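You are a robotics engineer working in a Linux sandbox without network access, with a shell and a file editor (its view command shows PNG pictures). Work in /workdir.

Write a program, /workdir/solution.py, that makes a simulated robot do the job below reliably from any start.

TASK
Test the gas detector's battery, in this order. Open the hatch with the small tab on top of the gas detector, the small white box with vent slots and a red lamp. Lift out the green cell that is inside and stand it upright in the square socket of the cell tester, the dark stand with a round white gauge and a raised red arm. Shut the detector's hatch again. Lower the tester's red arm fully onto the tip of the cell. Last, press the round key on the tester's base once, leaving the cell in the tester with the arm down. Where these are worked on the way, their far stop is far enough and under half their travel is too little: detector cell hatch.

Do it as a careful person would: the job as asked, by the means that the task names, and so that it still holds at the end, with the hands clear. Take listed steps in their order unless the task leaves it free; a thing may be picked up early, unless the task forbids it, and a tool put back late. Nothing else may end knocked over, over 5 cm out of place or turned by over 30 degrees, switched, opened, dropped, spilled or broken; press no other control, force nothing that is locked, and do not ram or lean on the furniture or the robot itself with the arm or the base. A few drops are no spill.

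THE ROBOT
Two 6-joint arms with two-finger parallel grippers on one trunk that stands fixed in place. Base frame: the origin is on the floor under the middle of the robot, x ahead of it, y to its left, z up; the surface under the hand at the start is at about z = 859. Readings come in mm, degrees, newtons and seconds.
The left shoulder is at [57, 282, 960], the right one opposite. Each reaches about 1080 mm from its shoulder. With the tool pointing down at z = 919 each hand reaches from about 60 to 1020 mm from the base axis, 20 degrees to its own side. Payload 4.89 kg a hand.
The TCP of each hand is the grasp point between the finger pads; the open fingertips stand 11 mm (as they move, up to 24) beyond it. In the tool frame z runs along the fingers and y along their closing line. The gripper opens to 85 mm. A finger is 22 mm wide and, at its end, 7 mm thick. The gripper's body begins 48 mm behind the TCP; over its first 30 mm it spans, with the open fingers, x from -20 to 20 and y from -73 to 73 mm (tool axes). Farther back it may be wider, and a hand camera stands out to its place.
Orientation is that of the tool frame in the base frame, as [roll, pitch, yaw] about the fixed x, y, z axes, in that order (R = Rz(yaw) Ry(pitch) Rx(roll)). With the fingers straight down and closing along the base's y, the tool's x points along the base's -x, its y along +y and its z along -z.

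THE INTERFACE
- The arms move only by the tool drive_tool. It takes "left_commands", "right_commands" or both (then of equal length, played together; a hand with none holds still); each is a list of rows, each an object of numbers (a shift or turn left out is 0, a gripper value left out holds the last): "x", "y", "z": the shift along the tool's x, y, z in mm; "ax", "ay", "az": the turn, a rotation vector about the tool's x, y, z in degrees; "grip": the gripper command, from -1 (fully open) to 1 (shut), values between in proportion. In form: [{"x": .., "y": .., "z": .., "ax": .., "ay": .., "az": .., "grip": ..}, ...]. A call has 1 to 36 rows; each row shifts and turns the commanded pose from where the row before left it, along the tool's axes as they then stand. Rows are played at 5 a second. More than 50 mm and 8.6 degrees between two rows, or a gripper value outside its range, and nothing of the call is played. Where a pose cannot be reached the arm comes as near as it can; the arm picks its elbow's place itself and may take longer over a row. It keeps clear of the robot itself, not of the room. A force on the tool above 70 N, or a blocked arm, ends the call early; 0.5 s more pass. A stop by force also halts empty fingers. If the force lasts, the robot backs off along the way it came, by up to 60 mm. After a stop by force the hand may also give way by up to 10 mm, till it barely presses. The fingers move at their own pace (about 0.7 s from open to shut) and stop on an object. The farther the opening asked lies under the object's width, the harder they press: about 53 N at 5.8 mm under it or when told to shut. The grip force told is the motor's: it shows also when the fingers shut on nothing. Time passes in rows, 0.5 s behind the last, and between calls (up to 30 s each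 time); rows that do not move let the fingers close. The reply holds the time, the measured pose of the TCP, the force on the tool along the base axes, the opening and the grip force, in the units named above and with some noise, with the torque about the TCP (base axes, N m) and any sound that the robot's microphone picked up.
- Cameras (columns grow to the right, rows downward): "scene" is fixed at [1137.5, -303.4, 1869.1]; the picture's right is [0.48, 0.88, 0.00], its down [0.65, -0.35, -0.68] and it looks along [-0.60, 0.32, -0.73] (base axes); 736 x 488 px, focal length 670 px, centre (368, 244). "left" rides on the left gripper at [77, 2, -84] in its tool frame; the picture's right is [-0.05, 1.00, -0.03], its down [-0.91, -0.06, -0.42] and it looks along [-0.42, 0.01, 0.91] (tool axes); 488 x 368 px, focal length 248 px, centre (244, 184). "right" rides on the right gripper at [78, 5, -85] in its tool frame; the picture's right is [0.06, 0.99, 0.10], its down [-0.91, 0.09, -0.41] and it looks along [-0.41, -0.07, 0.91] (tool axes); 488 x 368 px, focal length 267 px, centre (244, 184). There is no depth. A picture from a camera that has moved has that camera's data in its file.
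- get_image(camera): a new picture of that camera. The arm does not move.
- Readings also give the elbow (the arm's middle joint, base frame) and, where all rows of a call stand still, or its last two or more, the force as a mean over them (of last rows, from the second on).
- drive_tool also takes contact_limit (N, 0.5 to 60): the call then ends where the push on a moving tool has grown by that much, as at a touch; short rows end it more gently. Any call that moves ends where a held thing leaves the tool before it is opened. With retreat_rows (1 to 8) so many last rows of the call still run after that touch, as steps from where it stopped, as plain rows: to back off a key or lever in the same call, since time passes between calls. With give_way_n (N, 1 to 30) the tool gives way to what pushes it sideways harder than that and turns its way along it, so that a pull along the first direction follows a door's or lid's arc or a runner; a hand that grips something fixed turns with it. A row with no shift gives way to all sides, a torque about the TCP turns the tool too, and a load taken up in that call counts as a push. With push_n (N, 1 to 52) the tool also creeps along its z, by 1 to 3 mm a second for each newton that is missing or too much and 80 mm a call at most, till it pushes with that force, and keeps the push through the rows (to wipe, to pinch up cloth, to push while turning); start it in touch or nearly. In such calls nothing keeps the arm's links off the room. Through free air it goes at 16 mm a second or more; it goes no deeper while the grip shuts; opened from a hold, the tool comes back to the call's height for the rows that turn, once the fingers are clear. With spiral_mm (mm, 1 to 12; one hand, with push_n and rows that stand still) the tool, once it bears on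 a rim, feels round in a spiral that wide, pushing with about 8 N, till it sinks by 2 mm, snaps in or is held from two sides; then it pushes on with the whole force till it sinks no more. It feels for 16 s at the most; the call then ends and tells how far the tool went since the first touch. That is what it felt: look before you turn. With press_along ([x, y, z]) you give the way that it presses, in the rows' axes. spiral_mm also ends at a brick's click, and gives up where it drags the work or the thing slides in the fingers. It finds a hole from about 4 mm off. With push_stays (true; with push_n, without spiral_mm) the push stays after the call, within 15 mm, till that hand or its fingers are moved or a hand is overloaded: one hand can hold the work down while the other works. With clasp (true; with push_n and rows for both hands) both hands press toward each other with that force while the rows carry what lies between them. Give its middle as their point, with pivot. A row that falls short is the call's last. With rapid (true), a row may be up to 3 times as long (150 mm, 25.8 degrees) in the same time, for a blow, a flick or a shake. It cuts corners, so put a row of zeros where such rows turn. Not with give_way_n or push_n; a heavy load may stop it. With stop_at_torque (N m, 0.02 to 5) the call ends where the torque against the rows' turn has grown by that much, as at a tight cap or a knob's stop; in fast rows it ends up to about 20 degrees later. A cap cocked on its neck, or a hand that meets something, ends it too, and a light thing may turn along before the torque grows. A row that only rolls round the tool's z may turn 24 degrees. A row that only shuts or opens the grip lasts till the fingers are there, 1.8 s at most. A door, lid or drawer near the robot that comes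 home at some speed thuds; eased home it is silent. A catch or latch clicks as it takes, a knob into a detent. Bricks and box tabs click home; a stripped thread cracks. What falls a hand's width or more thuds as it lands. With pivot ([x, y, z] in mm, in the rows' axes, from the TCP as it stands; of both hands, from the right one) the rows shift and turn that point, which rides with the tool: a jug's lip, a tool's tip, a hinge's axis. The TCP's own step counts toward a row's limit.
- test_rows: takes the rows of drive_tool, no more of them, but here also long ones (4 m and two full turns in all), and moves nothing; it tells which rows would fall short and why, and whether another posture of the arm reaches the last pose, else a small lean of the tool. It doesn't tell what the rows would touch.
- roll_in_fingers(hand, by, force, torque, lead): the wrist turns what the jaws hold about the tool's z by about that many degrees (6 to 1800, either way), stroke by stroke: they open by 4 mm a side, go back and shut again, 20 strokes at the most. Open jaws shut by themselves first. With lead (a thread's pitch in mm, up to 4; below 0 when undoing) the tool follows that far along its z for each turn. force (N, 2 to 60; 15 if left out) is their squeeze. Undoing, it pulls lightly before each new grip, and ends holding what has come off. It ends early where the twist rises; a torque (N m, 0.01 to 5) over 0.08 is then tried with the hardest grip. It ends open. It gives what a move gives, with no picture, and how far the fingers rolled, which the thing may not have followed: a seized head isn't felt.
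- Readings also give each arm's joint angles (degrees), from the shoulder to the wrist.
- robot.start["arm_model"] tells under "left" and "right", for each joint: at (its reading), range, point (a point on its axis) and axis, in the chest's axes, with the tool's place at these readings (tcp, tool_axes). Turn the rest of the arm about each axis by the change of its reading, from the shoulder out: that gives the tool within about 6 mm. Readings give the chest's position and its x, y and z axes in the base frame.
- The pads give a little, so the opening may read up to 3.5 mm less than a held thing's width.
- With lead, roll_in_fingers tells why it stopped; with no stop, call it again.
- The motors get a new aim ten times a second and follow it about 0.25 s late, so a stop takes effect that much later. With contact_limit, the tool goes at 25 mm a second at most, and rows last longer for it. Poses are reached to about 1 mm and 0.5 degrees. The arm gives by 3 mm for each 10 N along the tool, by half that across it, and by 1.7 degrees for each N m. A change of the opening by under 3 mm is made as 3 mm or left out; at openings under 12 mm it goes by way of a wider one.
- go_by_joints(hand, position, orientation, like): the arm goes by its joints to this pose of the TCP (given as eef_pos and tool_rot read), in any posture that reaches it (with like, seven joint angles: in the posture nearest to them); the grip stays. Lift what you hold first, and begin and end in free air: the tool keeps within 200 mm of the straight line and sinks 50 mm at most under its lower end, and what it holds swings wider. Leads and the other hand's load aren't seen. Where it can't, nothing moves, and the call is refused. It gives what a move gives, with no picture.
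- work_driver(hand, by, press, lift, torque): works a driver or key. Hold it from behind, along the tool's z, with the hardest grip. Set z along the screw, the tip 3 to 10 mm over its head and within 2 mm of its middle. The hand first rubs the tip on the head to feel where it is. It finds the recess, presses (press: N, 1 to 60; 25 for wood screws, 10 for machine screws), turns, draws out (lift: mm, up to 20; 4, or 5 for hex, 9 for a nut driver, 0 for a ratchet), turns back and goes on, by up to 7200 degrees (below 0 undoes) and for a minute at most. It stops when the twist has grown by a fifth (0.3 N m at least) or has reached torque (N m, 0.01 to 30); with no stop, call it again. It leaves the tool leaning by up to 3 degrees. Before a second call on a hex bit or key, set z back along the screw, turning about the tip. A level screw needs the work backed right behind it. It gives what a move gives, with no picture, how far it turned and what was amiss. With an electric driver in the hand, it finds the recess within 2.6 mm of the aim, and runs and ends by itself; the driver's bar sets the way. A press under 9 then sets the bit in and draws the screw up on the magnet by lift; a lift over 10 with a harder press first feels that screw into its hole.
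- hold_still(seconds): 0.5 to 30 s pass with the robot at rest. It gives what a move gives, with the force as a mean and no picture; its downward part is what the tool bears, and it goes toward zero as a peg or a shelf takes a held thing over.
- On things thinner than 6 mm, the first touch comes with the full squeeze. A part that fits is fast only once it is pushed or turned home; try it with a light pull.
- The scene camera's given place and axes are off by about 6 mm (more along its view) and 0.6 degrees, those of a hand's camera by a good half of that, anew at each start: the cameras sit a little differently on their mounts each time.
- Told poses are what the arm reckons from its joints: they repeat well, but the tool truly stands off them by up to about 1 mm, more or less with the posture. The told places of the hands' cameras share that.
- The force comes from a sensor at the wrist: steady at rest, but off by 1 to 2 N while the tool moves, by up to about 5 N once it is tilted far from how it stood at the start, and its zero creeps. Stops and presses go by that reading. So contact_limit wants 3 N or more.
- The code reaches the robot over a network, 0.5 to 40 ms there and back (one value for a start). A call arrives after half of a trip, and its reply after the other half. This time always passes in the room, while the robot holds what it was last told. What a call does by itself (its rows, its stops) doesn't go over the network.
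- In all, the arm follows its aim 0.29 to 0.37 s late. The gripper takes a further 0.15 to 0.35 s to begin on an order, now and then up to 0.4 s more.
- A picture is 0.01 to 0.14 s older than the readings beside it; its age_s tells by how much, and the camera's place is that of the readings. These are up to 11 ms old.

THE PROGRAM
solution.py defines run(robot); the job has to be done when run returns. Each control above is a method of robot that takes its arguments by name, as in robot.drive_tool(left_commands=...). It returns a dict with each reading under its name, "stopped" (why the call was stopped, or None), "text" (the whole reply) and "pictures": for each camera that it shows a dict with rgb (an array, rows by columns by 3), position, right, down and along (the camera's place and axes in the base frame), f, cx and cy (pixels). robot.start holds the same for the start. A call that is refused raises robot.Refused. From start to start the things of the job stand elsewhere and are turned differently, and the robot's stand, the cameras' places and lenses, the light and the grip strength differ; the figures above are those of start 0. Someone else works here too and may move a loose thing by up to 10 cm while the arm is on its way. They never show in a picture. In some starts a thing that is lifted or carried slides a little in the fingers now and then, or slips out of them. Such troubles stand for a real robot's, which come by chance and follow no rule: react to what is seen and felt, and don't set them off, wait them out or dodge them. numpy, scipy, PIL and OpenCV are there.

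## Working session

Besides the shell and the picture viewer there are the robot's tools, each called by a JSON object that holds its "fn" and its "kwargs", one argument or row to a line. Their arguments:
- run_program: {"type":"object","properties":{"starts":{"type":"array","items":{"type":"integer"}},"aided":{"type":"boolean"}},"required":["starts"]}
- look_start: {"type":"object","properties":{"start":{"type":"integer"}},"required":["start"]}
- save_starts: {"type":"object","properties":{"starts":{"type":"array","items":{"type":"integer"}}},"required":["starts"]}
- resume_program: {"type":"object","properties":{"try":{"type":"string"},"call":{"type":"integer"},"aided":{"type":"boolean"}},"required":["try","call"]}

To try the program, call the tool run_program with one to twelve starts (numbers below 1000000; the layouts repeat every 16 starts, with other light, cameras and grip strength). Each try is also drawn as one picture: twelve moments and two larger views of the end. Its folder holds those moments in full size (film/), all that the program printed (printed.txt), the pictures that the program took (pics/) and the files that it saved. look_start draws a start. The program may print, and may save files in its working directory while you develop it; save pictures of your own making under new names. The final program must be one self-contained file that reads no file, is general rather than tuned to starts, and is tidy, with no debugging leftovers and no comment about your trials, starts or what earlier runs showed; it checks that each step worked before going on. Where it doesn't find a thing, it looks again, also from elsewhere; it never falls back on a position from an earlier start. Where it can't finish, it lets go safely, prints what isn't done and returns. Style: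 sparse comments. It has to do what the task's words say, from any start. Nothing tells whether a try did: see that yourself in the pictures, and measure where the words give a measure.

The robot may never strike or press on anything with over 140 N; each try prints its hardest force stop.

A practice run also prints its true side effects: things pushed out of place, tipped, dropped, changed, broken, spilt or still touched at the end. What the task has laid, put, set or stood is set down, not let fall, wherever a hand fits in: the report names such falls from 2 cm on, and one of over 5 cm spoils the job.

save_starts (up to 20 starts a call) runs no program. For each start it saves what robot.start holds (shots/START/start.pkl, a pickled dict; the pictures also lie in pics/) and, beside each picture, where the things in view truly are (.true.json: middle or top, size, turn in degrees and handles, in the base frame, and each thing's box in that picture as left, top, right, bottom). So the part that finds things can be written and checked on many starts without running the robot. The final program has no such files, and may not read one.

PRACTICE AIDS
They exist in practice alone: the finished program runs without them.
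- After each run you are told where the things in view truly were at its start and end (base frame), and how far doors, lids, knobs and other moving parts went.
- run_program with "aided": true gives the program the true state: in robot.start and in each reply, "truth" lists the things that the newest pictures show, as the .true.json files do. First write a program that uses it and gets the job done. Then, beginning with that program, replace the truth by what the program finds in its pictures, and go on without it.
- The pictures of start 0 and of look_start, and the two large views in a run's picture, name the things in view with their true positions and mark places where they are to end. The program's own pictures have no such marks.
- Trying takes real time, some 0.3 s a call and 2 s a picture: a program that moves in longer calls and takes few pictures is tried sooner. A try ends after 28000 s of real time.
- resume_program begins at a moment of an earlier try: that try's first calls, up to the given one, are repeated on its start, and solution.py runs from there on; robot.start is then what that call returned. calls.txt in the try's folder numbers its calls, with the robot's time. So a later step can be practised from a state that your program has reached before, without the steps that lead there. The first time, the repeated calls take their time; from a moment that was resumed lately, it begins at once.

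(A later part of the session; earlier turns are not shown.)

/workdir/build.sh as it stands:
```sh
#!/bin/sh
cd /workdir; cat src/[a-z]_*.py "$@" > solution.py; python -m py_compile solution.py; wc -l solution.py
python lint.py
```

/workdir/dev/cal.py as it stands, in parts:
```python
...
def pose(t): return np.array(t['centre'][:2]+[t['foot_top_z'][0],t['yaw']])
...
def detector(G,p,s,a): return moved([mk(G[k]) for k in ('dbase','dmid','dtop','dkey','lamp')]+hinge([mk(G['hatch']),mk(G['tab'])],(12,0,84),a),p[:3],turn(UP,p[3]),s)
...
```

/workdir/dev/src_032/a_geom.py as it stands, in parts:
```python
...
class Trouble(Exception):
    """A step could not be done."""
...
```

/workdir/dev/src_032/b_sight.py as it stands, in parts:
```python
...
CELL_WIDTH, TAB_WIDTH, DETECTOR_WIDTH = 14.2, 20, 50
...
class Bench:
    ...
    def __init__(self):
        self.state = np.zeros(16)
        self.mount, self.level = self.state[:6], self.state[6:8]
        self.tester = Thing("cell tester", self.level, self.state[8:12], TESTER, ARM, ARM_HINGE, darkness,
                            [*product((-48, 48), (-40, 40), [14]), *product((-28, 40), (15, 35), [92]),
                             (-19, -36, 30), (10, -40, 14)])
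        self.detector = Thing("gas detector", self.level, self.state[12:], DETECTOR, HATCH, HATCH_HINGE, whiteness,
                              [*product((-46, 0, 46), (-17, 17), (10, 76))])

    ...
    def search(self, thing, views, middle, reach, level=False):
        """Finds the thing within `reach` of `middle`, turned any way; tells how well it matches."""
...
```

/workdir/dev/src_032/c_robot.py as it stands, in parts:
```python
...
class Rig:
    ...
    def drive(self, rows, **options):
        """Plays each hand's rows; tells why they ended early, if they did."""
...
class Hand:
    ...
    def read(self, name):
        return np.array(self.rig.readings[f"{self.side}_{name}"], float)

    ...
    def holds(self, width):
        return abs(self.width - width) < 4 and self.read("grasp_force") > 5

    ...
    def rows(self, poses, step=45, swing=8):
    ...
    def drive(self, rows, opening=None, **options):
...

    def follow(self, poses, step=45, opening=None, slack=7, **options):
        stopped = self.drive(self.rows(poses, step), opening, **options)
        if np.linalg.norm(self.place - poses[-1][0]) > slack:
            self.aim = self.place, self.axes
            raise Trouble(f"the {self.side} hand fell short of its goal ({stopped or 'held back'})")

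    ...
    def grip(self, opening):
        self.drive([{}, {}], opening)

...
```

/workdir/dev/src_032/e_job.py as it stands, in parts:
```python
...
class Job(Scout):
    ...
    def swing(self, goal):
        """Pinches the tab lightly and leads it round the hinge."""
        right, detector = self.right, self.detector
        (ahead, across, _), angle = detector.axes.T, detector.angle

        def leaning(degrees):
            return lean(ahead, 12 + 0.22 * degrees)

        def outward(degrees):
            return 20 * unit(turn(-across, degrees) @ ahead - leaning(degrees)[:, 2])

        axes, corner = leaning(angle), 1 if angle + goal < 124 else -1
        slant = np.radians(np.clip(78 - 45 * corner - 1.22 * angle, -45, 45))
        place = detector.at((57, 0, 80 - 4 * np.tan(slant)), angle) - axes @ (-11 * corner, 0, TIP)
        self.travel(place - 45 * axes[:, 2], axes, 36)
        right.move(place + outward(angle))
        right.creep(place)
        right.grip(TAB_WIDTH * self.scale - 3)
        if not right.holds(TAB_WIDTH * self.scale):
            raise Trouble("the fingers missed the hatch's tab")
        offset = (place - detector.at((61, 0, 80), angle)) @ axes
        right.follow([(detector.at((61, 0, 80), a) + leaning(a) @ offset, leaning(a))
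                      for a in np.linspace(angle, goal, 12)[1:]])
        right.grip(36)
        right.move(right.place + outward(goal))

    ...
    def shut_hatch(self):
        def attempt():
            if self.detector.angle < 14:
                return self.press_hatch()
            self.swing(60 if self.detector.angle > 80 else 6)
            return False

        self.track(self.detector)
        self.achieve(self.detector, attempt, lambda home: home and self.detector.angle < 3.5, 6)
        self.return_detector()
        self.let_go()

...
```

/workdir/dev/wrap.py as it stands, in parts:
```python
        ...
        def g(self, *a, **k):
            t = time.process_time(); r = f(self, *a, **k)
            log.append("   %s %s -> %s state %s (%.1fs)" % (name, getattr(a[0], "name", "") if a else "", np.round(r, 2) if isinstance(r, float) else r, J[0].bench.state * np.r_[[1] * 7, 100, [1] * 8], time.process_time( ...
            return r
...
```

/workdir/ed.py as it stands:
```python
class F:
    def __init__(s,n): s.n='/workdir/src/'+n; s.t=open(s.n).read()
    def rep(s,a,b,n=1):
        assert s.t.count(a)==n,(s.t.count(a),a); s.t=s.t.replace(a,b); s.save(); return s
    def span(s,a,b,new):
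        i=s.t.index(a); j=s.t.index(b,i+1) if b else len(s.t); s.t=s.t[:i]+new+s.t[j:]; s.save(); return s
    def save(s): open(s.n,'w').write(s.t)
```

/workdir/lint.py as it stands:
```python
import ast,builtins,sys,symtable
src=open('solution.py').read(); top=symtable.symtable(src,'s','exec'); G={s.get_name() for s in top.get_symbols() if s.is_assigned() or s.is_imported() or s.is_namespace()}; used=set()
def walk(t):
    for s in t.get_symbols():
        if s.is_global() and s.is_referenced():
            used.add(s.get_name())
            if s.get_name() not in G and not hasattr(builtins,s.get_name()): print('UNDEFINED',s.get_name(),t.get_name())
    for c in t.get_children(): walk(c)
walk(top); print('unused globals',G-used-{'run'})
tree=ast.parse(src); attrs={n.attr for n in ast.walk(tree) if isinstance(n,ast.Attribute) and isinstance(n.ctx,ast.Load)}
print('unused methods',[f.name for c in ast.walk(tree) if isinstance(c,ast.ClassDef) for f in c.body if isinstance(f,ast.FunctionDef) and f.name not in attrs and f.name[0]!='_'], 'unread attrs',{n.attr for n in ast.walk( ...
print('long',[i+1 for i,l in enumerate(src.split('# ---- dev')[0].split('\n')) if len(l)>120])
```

```bash
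cd /workdir && grep "pinch_cell  " runs/033_start650001/log.txt | head -1 | cut -c1-170; for s in 4327 18503 650001 901122; do echo == $s; grep "^   follow\|^   search" runs/033_start$s/log.txt | sed 's/ state.*//; s/   //; s/follow/f/; s/search/S/; s/cell tester/T/; s/gas detector/D/; s/ -> /=/' | tr '\n' ';'; echo; done
python - <<'E'
import re,glob,numpy as np
for s in (4327,18503,650001,901122):
    for l in open(f'/workdir/runs/033_start{s}/log.txt'):
        m=re.search(r' E\[([^\]]*)\]',l)
        if m and not re.search('pull_tab|press_hatch  |sweep_arm  |push_key  ',l):
            e=np.linalg.norm([float(x) for x in m.group(1).split()])
            if e>(2 if "'contact_limit': 5" in l else 3.3): print(s,round(e,1),l[:200].strip())
E
```

```text
157.6 move_cell/fetch_cell/take_standing_cell/pinch_cell  R p[473.0, 121.4, 966.6] F[1.0, -0.7, 2.3] w14.4 g21.5 |   E[ 0.2 -0.3 -1.2]0.6
== 4327
S T=0.54;f T=0.59;S D=0.44;S D=0.53;f D=0.53;f D=0.49;f D=0.53;f D=0.5;f D=0.48;f D=0.49;f T=0.56;f D=0.47;f D=0.51;f D=0.51;f D=0.5;f T=0.57;f T=0.57;
== 18503
S T=0.57;f T=0.61;S D=0.45;S D=0.56;f D=0.56;f D=0.52;f D=0.56;f D=0.47;f D=0.5;f D=0.5;f T=0.59;f D=0.5;f D=0.37;S D=0.31;f D=0.53;f D=0.53;f D=0.51;f T=0.59;f T=0.59;
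== 650001
S T=0.6;f T=0.63;S D=0.45;S D=0.56;f D=0.55;f D=0.54;f D=0.52;f D=0.52;f D=0.48;f D=0.5;f T=0.61;f D=0.5;f D=0.54;f D=0.54;f D=0.54;f D=0.55;f D=0.57;f T=0.6;f T=0.61;
== 901122
S T=0.59;f T=0.61;S D=0.57;S D=0.57;f D=0.56;f D=0.55;f D=0.55;f D=0.53;f D=0.54;f T=0.58;f D=0.54;f D=0.56;f D=0.53;f D=0.57;f T=0.58;f T=0.59;
```

```bash
cd /workdir && for r in 032 033; do grep -v test_rows runs/${r}_start4327/calls.txt | awk '{printf "%s%s ", ($4=="get_image"?"P":""), ($4=="get_image"?"":int($2))}'; echo; echo; done
```

```text
P P P 2 3 P 5 P 12 P 14 P 16 P 42 P 44 P 47 P 56 59 62 63 65 66 69 71 P 73 P 75 78 P 79 83 85 86 88 90 90 91 92 93 94 95 95 96 97 98 99 100 100 102 103 105 106 108 111 114 116 P 119 P 123 123 125 126 130 132 132 135 P 137 P 140 141 142 143 146 148 149 152 P 154 P 157 P 159 P 162 166 168 170 171 175 176 178 P 179 P 182 P 183 186 187 189 191 P 193 P 196 P 199 P 201 202 203 205 208 210 211 213 P 215 P 218 219 220 222 224 226 227 229 P 231 P 234 235 236 237 238 238 239 240 241 242 243 244 246 P 249 P 251 253 254 257 261 P 263 268 269 270 270 271 272 273 275 P 277 P 281 P 282 283 284 285 285 286 287 288 290 291 P 293 P 296 297 

P P P 2 3 P 5 P 12 P 14 P 16 P 40 P 43 P 44 P 54 57 60 61 63 64 67 69 P 71 P 74 77 P 78 81 83 85 87 88 89 90 91 92 92 93 94 95 96 97 97 98 99 101 102 104 105 107 110 112 115 P 117 P 120 121 122 124 127 128 129 131 P 134 P 137 137 139 140 143 146 146 149 P 151 P 155 P 158 P 161 165 167 169 170 173 P 174 177 179 180 182 P 184 P 187 P 189 P 192 193 194 196 200 201 202 205 P 207 P 209 210 212 214 217 218 219 222 P 224 P 227 228 229 230 230 231 232 233 234 235 235 237 239 P 241 P 244 246 247 251 254 P 257 261 262 263 264 264 265 266 269 P 271 P 274 P 276 276 277 278 279 280 281 281 283 286 P 287 P 291 292 
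```

```bash
cd /workdir && grep "^   follow\|^   search" runs/033_start18503/log.txt | sed -n '12,15p' | awk '{print $1,$5,$(NF-4),$(NF-3),$(NF-2),$(NF-1)}'; grep -v test_rows runs/032_start4327/calls.txt | awk '$2>169 && $2<179'; cat > solution.py <<'E'
def run(robot):
    s = robot.start
    for k in s:
        if k.startswith("right") or k in ("stopped", "clock") or "reach" in k: print(k, s[k])
E
```

```text
follow 0.5 742.4 135.1 262.7 127.9]
follow 0.37 737.3 134. 268.2 59.8]
search 0.31 736.6 133.4 269.2 122.7]
follow 0.53 135.2 262.6 59. ]
144 170.3 s drive_tool
145 171.7 s drive_tool
147 175.1 s drive_tool
148 176.1 s drive_tool
152 178.0 s drive_tool
153 178.0 s get_image
```

{"fn": "resume_program", "kwargs": {
  "try": "032_start4327",
  "call": 147
}}

```text
start 4327: the program ran to its end; ended at 175 s after 0 calls; force stops 0; side effects: cell1 is still touched; detector is still touched; picture: runs/034_start4327/film.png
truly, at the start (base frame, mm): detector cell hatch middle [779.0, 101.0, 1051.0], turned to -0.0 degrees (shut 0.0, open 130.0); tester bay top [756.0, -61.0, 988.0], turned -100.0 degrees; tester contact arm middle [764.0, -17.0, 1065.0], turned to 120.0 degrees (shut 0.0, open 120.0); cell test key middle [747.0, -113.0, 992.0], slid to -0.0 (shut 0.0, open 3.0)
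truly, at the end (base frame, mm): detector cell hatch middle [740.0, 133.0, 1088.0], turned to 130.0 degrees (shut 0.0, open 130.0); rechargeable cell middle [762.0, -61.0, 1100.0], turned 2.0 degrees; tester bay top [756.0, -61.0, 988.0], turned -100.0 degrees; tester contact arm middle [764.0, -17.0, 1065.0], turned to 120.0 degrees (shut 0.0, open 120.0); cell test key middle [747.0, -113.0, 992.0], slid to -0.0 (shut 0.0, open 3.0); gas detector middle [740.0, 135.0, 1017.0], turned -96.0 degrees; detector test key middle [742.0, 157.0, 1065.0], slid to -0.0 (shut 0.0, open 3.0); cell tester middle [779.0, -85.0, 1023.0], turned -100.0 degrees; cleaned stamp middle [890.0, 75.0, 1009.0], turned -99.0 degrees; changeover card middle [904.0, -35.0, 974.0], turned -91.0 degrees; ink pad middle [994.0, 157.0, 979.0], turned -92.0 degrees; shampoo drawer middle [802.0, -13.0, 802.0], slid to 0.0 (shut 0.0, open 399.0); door key card middle [844.0, -444.0, 974.0], turned -96.0 degrees; door key card middle [912.0, -451.0, 974.0], turned -93.0 degrees
truly, parts that move: detector cell hatch turns from 0 (shut) to 130 (open) degrees: -0 at the start, -0 to 130 on the way, 130 at the end; tester contact arm turns from 0 (shut) to 120 (open) degrees: 120 at the start, 120 to 120 on the way, 120 at the end; cell test key slides from 0 (shut) to 3 (open) mm: -0 at the start, -0 to -0 on the way, -0 at the end; detector test key slides from 0 (shut) to 3 (open) mm: -0 at the start, -0 to -0 on the way, -0 at the end; shampoo drawer slides from 0 (shut) to 399 (open) mm: 0 at the start, 0 to 0 on the way, 0 at the end
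stopped None
clock 175.1
right_eef_pos [752.9, -62.0, 1129.4]
right_tool_rot [179.3, 22.6, -176.0]
right_ft_force [0.2, 0.0, -1.0]
right_moment [0.02, -0.02, 0.02]
right_width 14.8
right_grasp_force 54.3
right_joint angles [19.0, 27.6, 0.0, 65.6, 115.2, 95.0, 13.8]
right_elbow [243.9, -348.9, 1337.1]
right joints allow a turn about the tool's z of [160.0, -190.0]
```

```bash
cd /workdir && cp dev/solution_032.py solution.py; grep "move_cell/insert_cell\|take_standing_cell" runs/033_start4327/log.txt | cut -c1-190
```

```text
161.3 move_cell/fetch_cell/take_standing_cell/pinch_cell/travel  R p[734.9, 63.8, 1139.0] F[-0.1, 0.2, -0.6] w26.4 g0.0 |   E[ 1.2  1.1 -2.6]2.1
165.6 move_cell/fetch_cell/take_standing_cell/pinch_cell {'contact_limit': 5} R p[738.5, 95.8, 1063.0] F[0.0, -0.4, -0.2] w26.4 g0.1 |  TOUCH E[0. 0. 0.]0.0
167.2 move_cell/fetch_cell/take_standing_cell/pinch_cell  R p[738.5, 95.8, 1063.1] F[0.0, 0.1, 0.2] w14.8 g54.1 |   E[0.  0.  0.1]0.0
169.0 move_cell/fetch_cell/take_standing_cell/pinch_cell  R p[737.4, 95.4, 1096.6] F[0.3, -0.2, -1.0] w14.8 g53.5 |   E[-1.1 -0.4 -0.5]0.0
170.5 move_cell/fetch_cell/take_standing_cell  R p[732.9, 64.1, 1152.8] F[0.2, -0.4, -0.7] w14.8 g53.5 |   E[-1.  -0.4  0.1]0.0
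173.7 move_cell/insert_cell/travel  R p[747.8, -61.2, 1137.2] F[0.2, -0.1, 0.2] w14.8 g53.6 |   E[-1.5  0.1  0.7]0.3
   pic 22 move_cell/insert_cell/glance
174.9 move_cell/insert_cell  R p[748.5, -61.0, 1089.0] F[0.2, 0.1, -0.1] w14.8 g54.2 |   E[-0.8  0.3  0.5]0.3
177.7 move_cell/insert_cell {'contact_limit': 4} R p[748.6, -61.4, 1045.9] F[0.3, 0.4, 0.2] w14.8 g53.9 |  TOUCH E[0. 0. 0.]0.0
179.1 move_cell/insert_cell/release_cell  R p[748.5, -61.4, 1045.9] F[0.0, 0.0, -0.1] w20.3 g0.1 |   E[-0.1  0.   0. ]0.0
180.7 move_cell/insert_cell/release_cell  R p[748.4, -61.3, 1156.0] F[0.3, -0.3, -0.3] w20.3 g0.0 |   E[-0.1  0.1  0.1]0.1
```

```bash
cd /workdir && python - <<'E'
import re,glob,numpy as np
R={}
for f in sorted(glob.glob('runs/*/log.txt')):
    s=int(f.split('start')[1].split('/')[0]); P=[];G=[]
    for l in open(f):
        if 'unlatch' in l and ' ; R p' in l:
            m=re.search(r'R p\[[^\]]*\] F\[([^\]]*)\] w([\d.]+) g([\d.]+)',l)
            if m: P.append(-float(m.group(1).split(',')[2])); G.append(float(m.group(3)))
    if P: R[s]=(round(max(P)),round(np.median(G)))
print(len(R)); print(sorted((v[0],v[1],s) for s,v in R.items()))
a=np.log(np.array([(max(v[0],2),v[1]) for v in R.values()])); d=a[:,0]-a[:,1]; print(d.mean(),d.std(),np.corrcoef(a.T)[0,1])
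E
```

```text
24
[(4, 30, 128), (6, 22, 650001), (6, 39, 202), (7, 85, 204), (8, 51, 137), (9, 45, 140), (9, 47, 136), (9, 50, 143), (10, 23, 134), (10, 41, 129), (11, 95, 133), (12, 40, 203), (12, 41, 901122), (13, 51, 141), (13, 57, 132), (13, 92, 200), (16, 49, 130), (16, 58, 205), (18, 41, 201), (19, 49, 131), (21, 76, 18503), (23, 54, 4327), (34, 96, 135), (46, 43, 15)]
-1.3931050290854394 0.5294426396909026 0.39056482219659006
```

```bash
cd /workdir && python - <<'E'
from ed import F
F('e_job.py').rep('''        right.grip(TAB_WIDTH * self.scale - 3)
        if not right.holds(TAB_WIDTH * self.scale):
            raise Trouble("the fingers missed the hatch's tab")
''','''        for squeeze in (3, 6):
            right.grip(TAB_WIDTH * self.scale - squeeze)
            if right.holds(TAB_WIDTH * self.scale):
                break
        else:
            raise Trouble("the fingers missed the hatch's tab")
''')
F('e_job.py').rep('''                      for a in np.linspace(angle, goal, 12)[1:]])
''','''                      for a in np.linspace(angle, goal, 12)[1:]])
        detector.pose[3] = goal
''')
F('c_robot.py').rep('self.read("grasp_force") > 5','self.read("grasp_force") > 8')
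F('c_robot.py').rep('''        stopped = self.drive(self.rows(poses, step), opening, **options)
''','''        stopped = self.drive(self.rows(poses, step), opening, **options) or self.settle()
''')
F('c_robot.py').rep('''    def follow(self, poses''','''    def settle(self):
        """Gives a hand that lags behind its aim a moment to arrive."""
        return self.drive([{}] * 3) if np.linalg.norm(self.place - self.aim[0]) > 3 else None

    def follow(self, poses''')
E
./build.sh dev/wrap.py
```

```text
1160 solution.py
unused globals {'sys'}
unused methods [] unread attrs set()
long []
```

```bash
cd /workdir && python - <<'E'
from ed import F
F('e_job.py').rep('self.detector.angle < 3.5, 6)','self.detector.angle < 3.5, 8)')
E
./build.sh dev/wrap.py
```

```text
1160 solution.py
unused globals {'sys'}
unused methods [] unread attrs set()
long []
```

{"fn": "run_program", "kwargs": {
  "starts": [650001,18503,15],
  "aided": true
}}

```text
start 650001: the program ran to its end; ended at 274 s after 204 calls; force stops 0; side effects: none; picture: runs/035_start650001/film.png
truly, at the start (base frame, mm): detector cell hatch middle [471.0, 124.0, 957.0], turned to -0.0 degrees (shut 0.0, open 130.0); tester bay top [486.0, -28.0, 895.0], turned -108.0 degrees; tester contact arm middle [499.0, 15.0, 971.0], turned to 120.0 degrees (shut 0.0, open 120.0); cell test key middle [470.0, -77.0, 898.0], slid to -0.0 (shut 0.0, open 3.0); detector test key middle [452.0, 184.0, 971.0], slid to -0.0 (shut 0.0, open 3.0); gas detector middle [459.0, 163.0, 923.0], turned -72.0 degrees; cleaned stamp middle [589.0, 124.0, 915.0], turned -93.0 degrees; cell tester middle [505.0, -55.0, 929.0], turned -108.0 degrees; ink pad middle [684.0, 215.0, 886.0], turned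 -86.0 degrees; changeover card middle [614.0, 17.0, 880.0], turned -85.0 degrees
truly, at the end (base frame, mm): detector cell hatch middle [472.0, 122.0, 957.0], turned to -0.0 degrees (shut 0.0, open 130.0); rechargeable cell middle [486.0, -28.0, 921.0], turned -6.0 degrees; tester bay top [485.0, -28.0, 895.0], turned -108.0 degrees; tester contact arm middle [487.0, -22.0, 949.0], turned to -0.0 degrees (shut 0.0, open 120.0); cell test key middle [470.0, -77.0, 898.0], slid to -0.0 (shut 0.0, open 3.0); cell tester middle [504.0, -55.0, 929.0], turned -108.0 degrees; detector test key middle [453.0, 181.0, 971.0], slid to -0.0 (shut 0.0, open 3.0); changeover card middle [614.0, 17.0, 880.0], turned -85.0 degrees; gas detector middle [460.0, 160.0, 923.0], turned -72.0 degrees; cleaned stamp middle [589.0, 124.0, 915.0], turned -93.0 degrees; ink pad middle [684.0, 215.0, 886.0], turned -86.0 degrees; door key card middle [595.0, -391.0, 881.0], turned -91.0 degrees
truly, parts that move: detector cell hatch turns from 0 (shut) to 130 (open) degrees: -0 at the start, -0 to 130 on the way, -0 at the end; tester contact arm turns from 0 (shut) to 120 (open) degrees: 120 at the start, -0 to 120 on the way, -0 at the end; cell test key slides from 0 (shut) to 3 (open) mm: -0 at the start, -0 to 3.1 on the way, -0 at the end; detector test key slides from 0 (shut) to 3 (open) mm: -0 at the start, -0 to -0 on the way, -0 at the end; charger contact bar turns from 0 (shut) to 110 (open) degrees: -0 at the start, -0 to -0 on the way, -0 at the end
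The cell has been tested.

start 18503: the program ran to its end; ended at 294 s after 274 calls; force stops 0; side effects: none; picture: runs/035_start18503/film.png
truly, at the start (base frame, mm): detector cell hatch middle [779.0, 101.0, 1051.0], turned to -0.0 degrees (shut 0.0, open 130.0); tester bay top [756.0, -61.0, 988.0], turned -100.0 degrees; tester contact arm middle [764.0, -17.0, 1065.0], turned to 120.0 degrees (shut 0.0, open 120.0); cell test key middle [747.0, -113.0, 992.0], slid to -0.0 (shut 0.0, open 3.0); detector test key middle [786.0, 164.0, 1065.0], slid to -0.0 (shut 0.0, open 3.0); gas detector middle [783.0, 141.0, 1017.0], turned -97.0 degrees; cell tester middle [779.0, -85.0, 1023.0], turned -100.0 degrees
truly, at the end (base frame, mm): detector cell hatch middle [777.0, 94.0, 1051.0], turned to -0.0 degrees (shut 0.0, open 130.0); rechargeable cell middle [755.0, -61.0, 1014.0], turned 1.0 degrees; tester bay top [756.0, -61.0, 988.0], turned -100.0 degrees; tester contact arm middle [757.0, -54.0, 1043.0], turned to -0.0 degrees (shut 0.0, open 120.0); cell test key middle [747.0, -112.0, 992.0], slid to -0.0 (shut 0.0, open 3.0); cell tester middle [779.0, -85.0, 1023.0], turned -100.0 degrees; detector test key middle [785.0, 157.0, 1065.0], slid to -0.0 (shut 0.0, open 3.0); gas detector middle [782.0, 134.0, 1017.0], turned -97.0 degrees; changeover card middle [904.0, -35.0, 974.0], turned -91.0 degrees; cleaned stamp middle [890.0, 75.0, 1009.0], turned -99.0 degrees; shampoo drawer middle [802.0, -13.0, 802.0], slid to 0.0 (shut 0.0, open 399.0); ink pad middle [994.0, 157.0, 979.0], turned -92.0 degrees
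truly, parts that move: detector cell hatch turns from 0 (shut) to 130 (open) degrees: -0 at the start, -0 to 130 on the way, -0 at the end; tester contact arm turns from 0 (shut) to 120 (open) degrees: 120 at the start, -0 to 120 on the way, -0 at the end; cell test key slides from 0 (shut) to 3 (open) mm: -0 at the start, -0 to 3.1 on the way, -0 at the end; detector test key slides from 0 (shut) to 3 (open) mm: -0 at the start, -0 to -0 on the way, -0 at the end; shampoo drawer slides from 0 (shut) to 399 (open) mm: 0 at the start, 0 to 0 on the way, 0 at the end; shower gel drawer slides from 0 (shut) to 399 (open) mm: 0 at the start, 0 to 0 on the way, 0 at the end
The cell has been tested.

start 15: the program ran to its end; ended at 268 s after 214 calls; force stops 0; side effects: none; picture: runs/035_start15/film.png
truly, at the start (base frame, mm): detector cell hatch middle [436.0, 124.0, 944.0], turned to -0.0 degrees (shut 0.0, open 130.0); tester bay top [474.0, -30.0, 887.0], turned -79.0 degrees; tester contact arm middle [466.0, 7.0, 958.0], turned to 111.8 degrees (shut 0.0, open 120.0); cell test key middle [483.0, -76.0, 891.0], slid to -0.0 (shut 0.0, open 3.0); detector test key middle [451.0, 179.0, 956.0], slid to -0.0 (shut 0.0, open 3.0); cell tester middle [500.0, -43.0, 919.0], turned -79.0 degrees; door key card middle [579.0, -347.0, 875.0], turned -89.0 degrees; gas detector middle [446.0, 159.0, 913.0], turned -105.0 degrees; door key card middle [640.0, -346.0, 875.0], turned -85.0 degrees; ink pad middle [642.0, 205.0, 879.0], turned -85.0 degrees; cleaned stamp middle [562.0, 121.0, 906.0], turned -92.0 degrees; door key card middle [701.0, -344.0, 875.0], turned -87.0 degrees; changeover card middle [586.0, 24.0, 874.0], turned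 -84.0 degrees; wrapped lavender soap middle [585.0, -444.0, 882.0], turned -87.0 degrees; wrapped lavender soap middle [642.0, -442.0, 882.0], turned -85.0 degrees; guest shower gel bottle middle [587.0, -502.0, 915.0], turned -88.0 degrees
truly, at the end (base frame, mm): detector cell hatch middle [435.0, 120.0, 944.0], turned to -0.0 degrees (shut 0.0, open 130.0); rechargeable cell middle [473.0, -32.0, 911.0], turned 23.0 degrees; tester bay top [474.0, -30.0, 887.0], turned -79.0 degrees; tester contact arm middle [472.0, -25.0, 937.0], turned to -0.0 degrees (shut 0.0, open 120.0); cell test key middle [483.0, -76.0, 891.0], slid to -0.0 (shut 0.0, open 3.0); cell tester middle [500.0, -43.0, 919.0], turned -79.0 degrees; detector test key middle [450.0, 175.0, 956.0], slid to -0.0 (shut 0.0, open 3.0); changeover card middle [586.0, 24.0, 874.0], turned -84.0 degrees; gas detector middle [444.0, 155.0, 913.0], turned -105.0 degrees; cleaned stamp middle [562.0, 121.0, 906.0], turned -92.0 degrees; shampoo drawer middle [496.0, 32.0, 720.0], slid to 0.0 (shut 0.0, open 346.0); ink pad middle [642.0, 205.0, 879.0], turned -85.0 degrees; door key card middle [579.0, -347.0, 875.0], turned -89.0 degrees; door key card middle [640.0, -346.0, 875.0], turned -85.0 degrees; charger contact bar middle [850.0, -103.0, 940.0], turned to -0.0 degrees (shut 0.0, open 110.0)
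truly, parts that move: detector cell hatch turns from 0 (shut) to 130 (open) degrees: -0 at the start, -0 to 130 on the way, -0 at the end; tester contact arm turns from 0 (shut) to 120 (open) degrees: 111.8 at the start, -0 to 111.9 on the way, -0 at the end; cell test key slides from 0 (shut) to 3 (open) mm: -0 at the start, -0 to 2.8 on the way, -0 at the end; detector test key slides from 0 (shut) to 3 (open) mm: -0 at the start, -0 to -0 on the way, -0 at the end; charger contact bar turns from 0 (shut) to 110 (open) degrees: -0 at the start, -0 to -0 on the way, -0 at the end; card write key slides from 0 (shut) to 3 (open) mm: -0 at the start, -0 to -0 on the way, -0 at the end; soaps drawer slides from 0 (shut) to 346 (open) mm: 0 at the start, 0 to 0 on the way, 0 at the end; shampoo drawer slides from 0 (shut) to 346 (open) mm: 0 at the start, 0 to 0 on the way, 0 at the end
The cell has been tested.
```

```bash
cd /workdir && for s in 650001 18503 15; do echo == $s; grep "^   follow" runs/035_start$s/log.txt | sed 's/ state.*//; s/   //; s/follow //; s/cell tester/T/; s/gas detector/D/; s/ -> 0//' | tr '\n' ' '; echo; grep settle runs/035_start$s/log.txt | wc -l; grep -c . runs/035_start$s/log.txt; grep "swing " runs/035_start$s/log.txt | grep -v "w3[0-9]" | sed 's/.* w\([0-9.]*\) g\([0-9.]*\).*/\2/' | tr '\n' ' '; echo; grep "click\|thud" runs/035_start$s/log.txt | awk '{print $1,$2}' | tr '\n' ';'; echo; done; ./build.sh; tail -18 solution.py; grep -n "truth\|pickle\|open(" solution.py
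```

```text
== 650001
T.63 D.55 D.53 D.52 D.5 D.46 T.6 D.5 D.55 D.55 D.56 T.61 T.61 
0
189
6.3 21.1 21.2 5.6 21.1 21.7 5.6 20.4 20.2 4.9 20.9 20.8 
223.3 shut_hatch/press_hatch;249.2 lower_arm/sweep_arm;262.6 press_key/push_key;
== 18503
T.61 D.56 D.52 D.56 D.53 D.51 D.51 T.59 D.51 D.52 D.52 D.52 T.59 T.59 
0
258
12.0 12.1 16.4 17.5 14.4 18.7 12.0 19.4 
239.1 shut_hatch/press_hatch;270.0 lower_arm/sweep_arm;282.8 press_key/push_key;
== 15
T.64 D.61 D.56 D.52 D.53 D.53 T.6 D.54 D.53 D.55 D.55 T.6 T.59 
0
199
16.8 15.9 16.6 17.5 16.8 20.6 16.6 17.2 
217.9 shut_hatch/press_hatch;242.4 lower_arm/sweep_arm;255.3 press_key/push_key;
1112 solution.py
unused globals set()
unused methods [] unread attrs set()
long []
        if self.tester.angle > 6:
            raise Trouble("the red arm did not stay down")


def run(robot):
    job = Job(robot)
    steps = [("finding the things", job.find_things), ("opening the hatch", job.open_hatch),
             ("standing the cell in the tester", job.move_cell), ("shutting the hatch", job.shut_hatch),
             ("lowering the red arm", job.lower_arm), ("pressing the key", job.press_key)]
    for i, (_, step) in enumerate(steps):
        try:
            step()
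        except Trouble as trouble:
            print(f"Stopped, as {trouble}. Not done: {', '.join(name for name, _ in steps[i:])}.")
            break
    else:
        print("The cell has been tested.")
    job.stand_clear()
```

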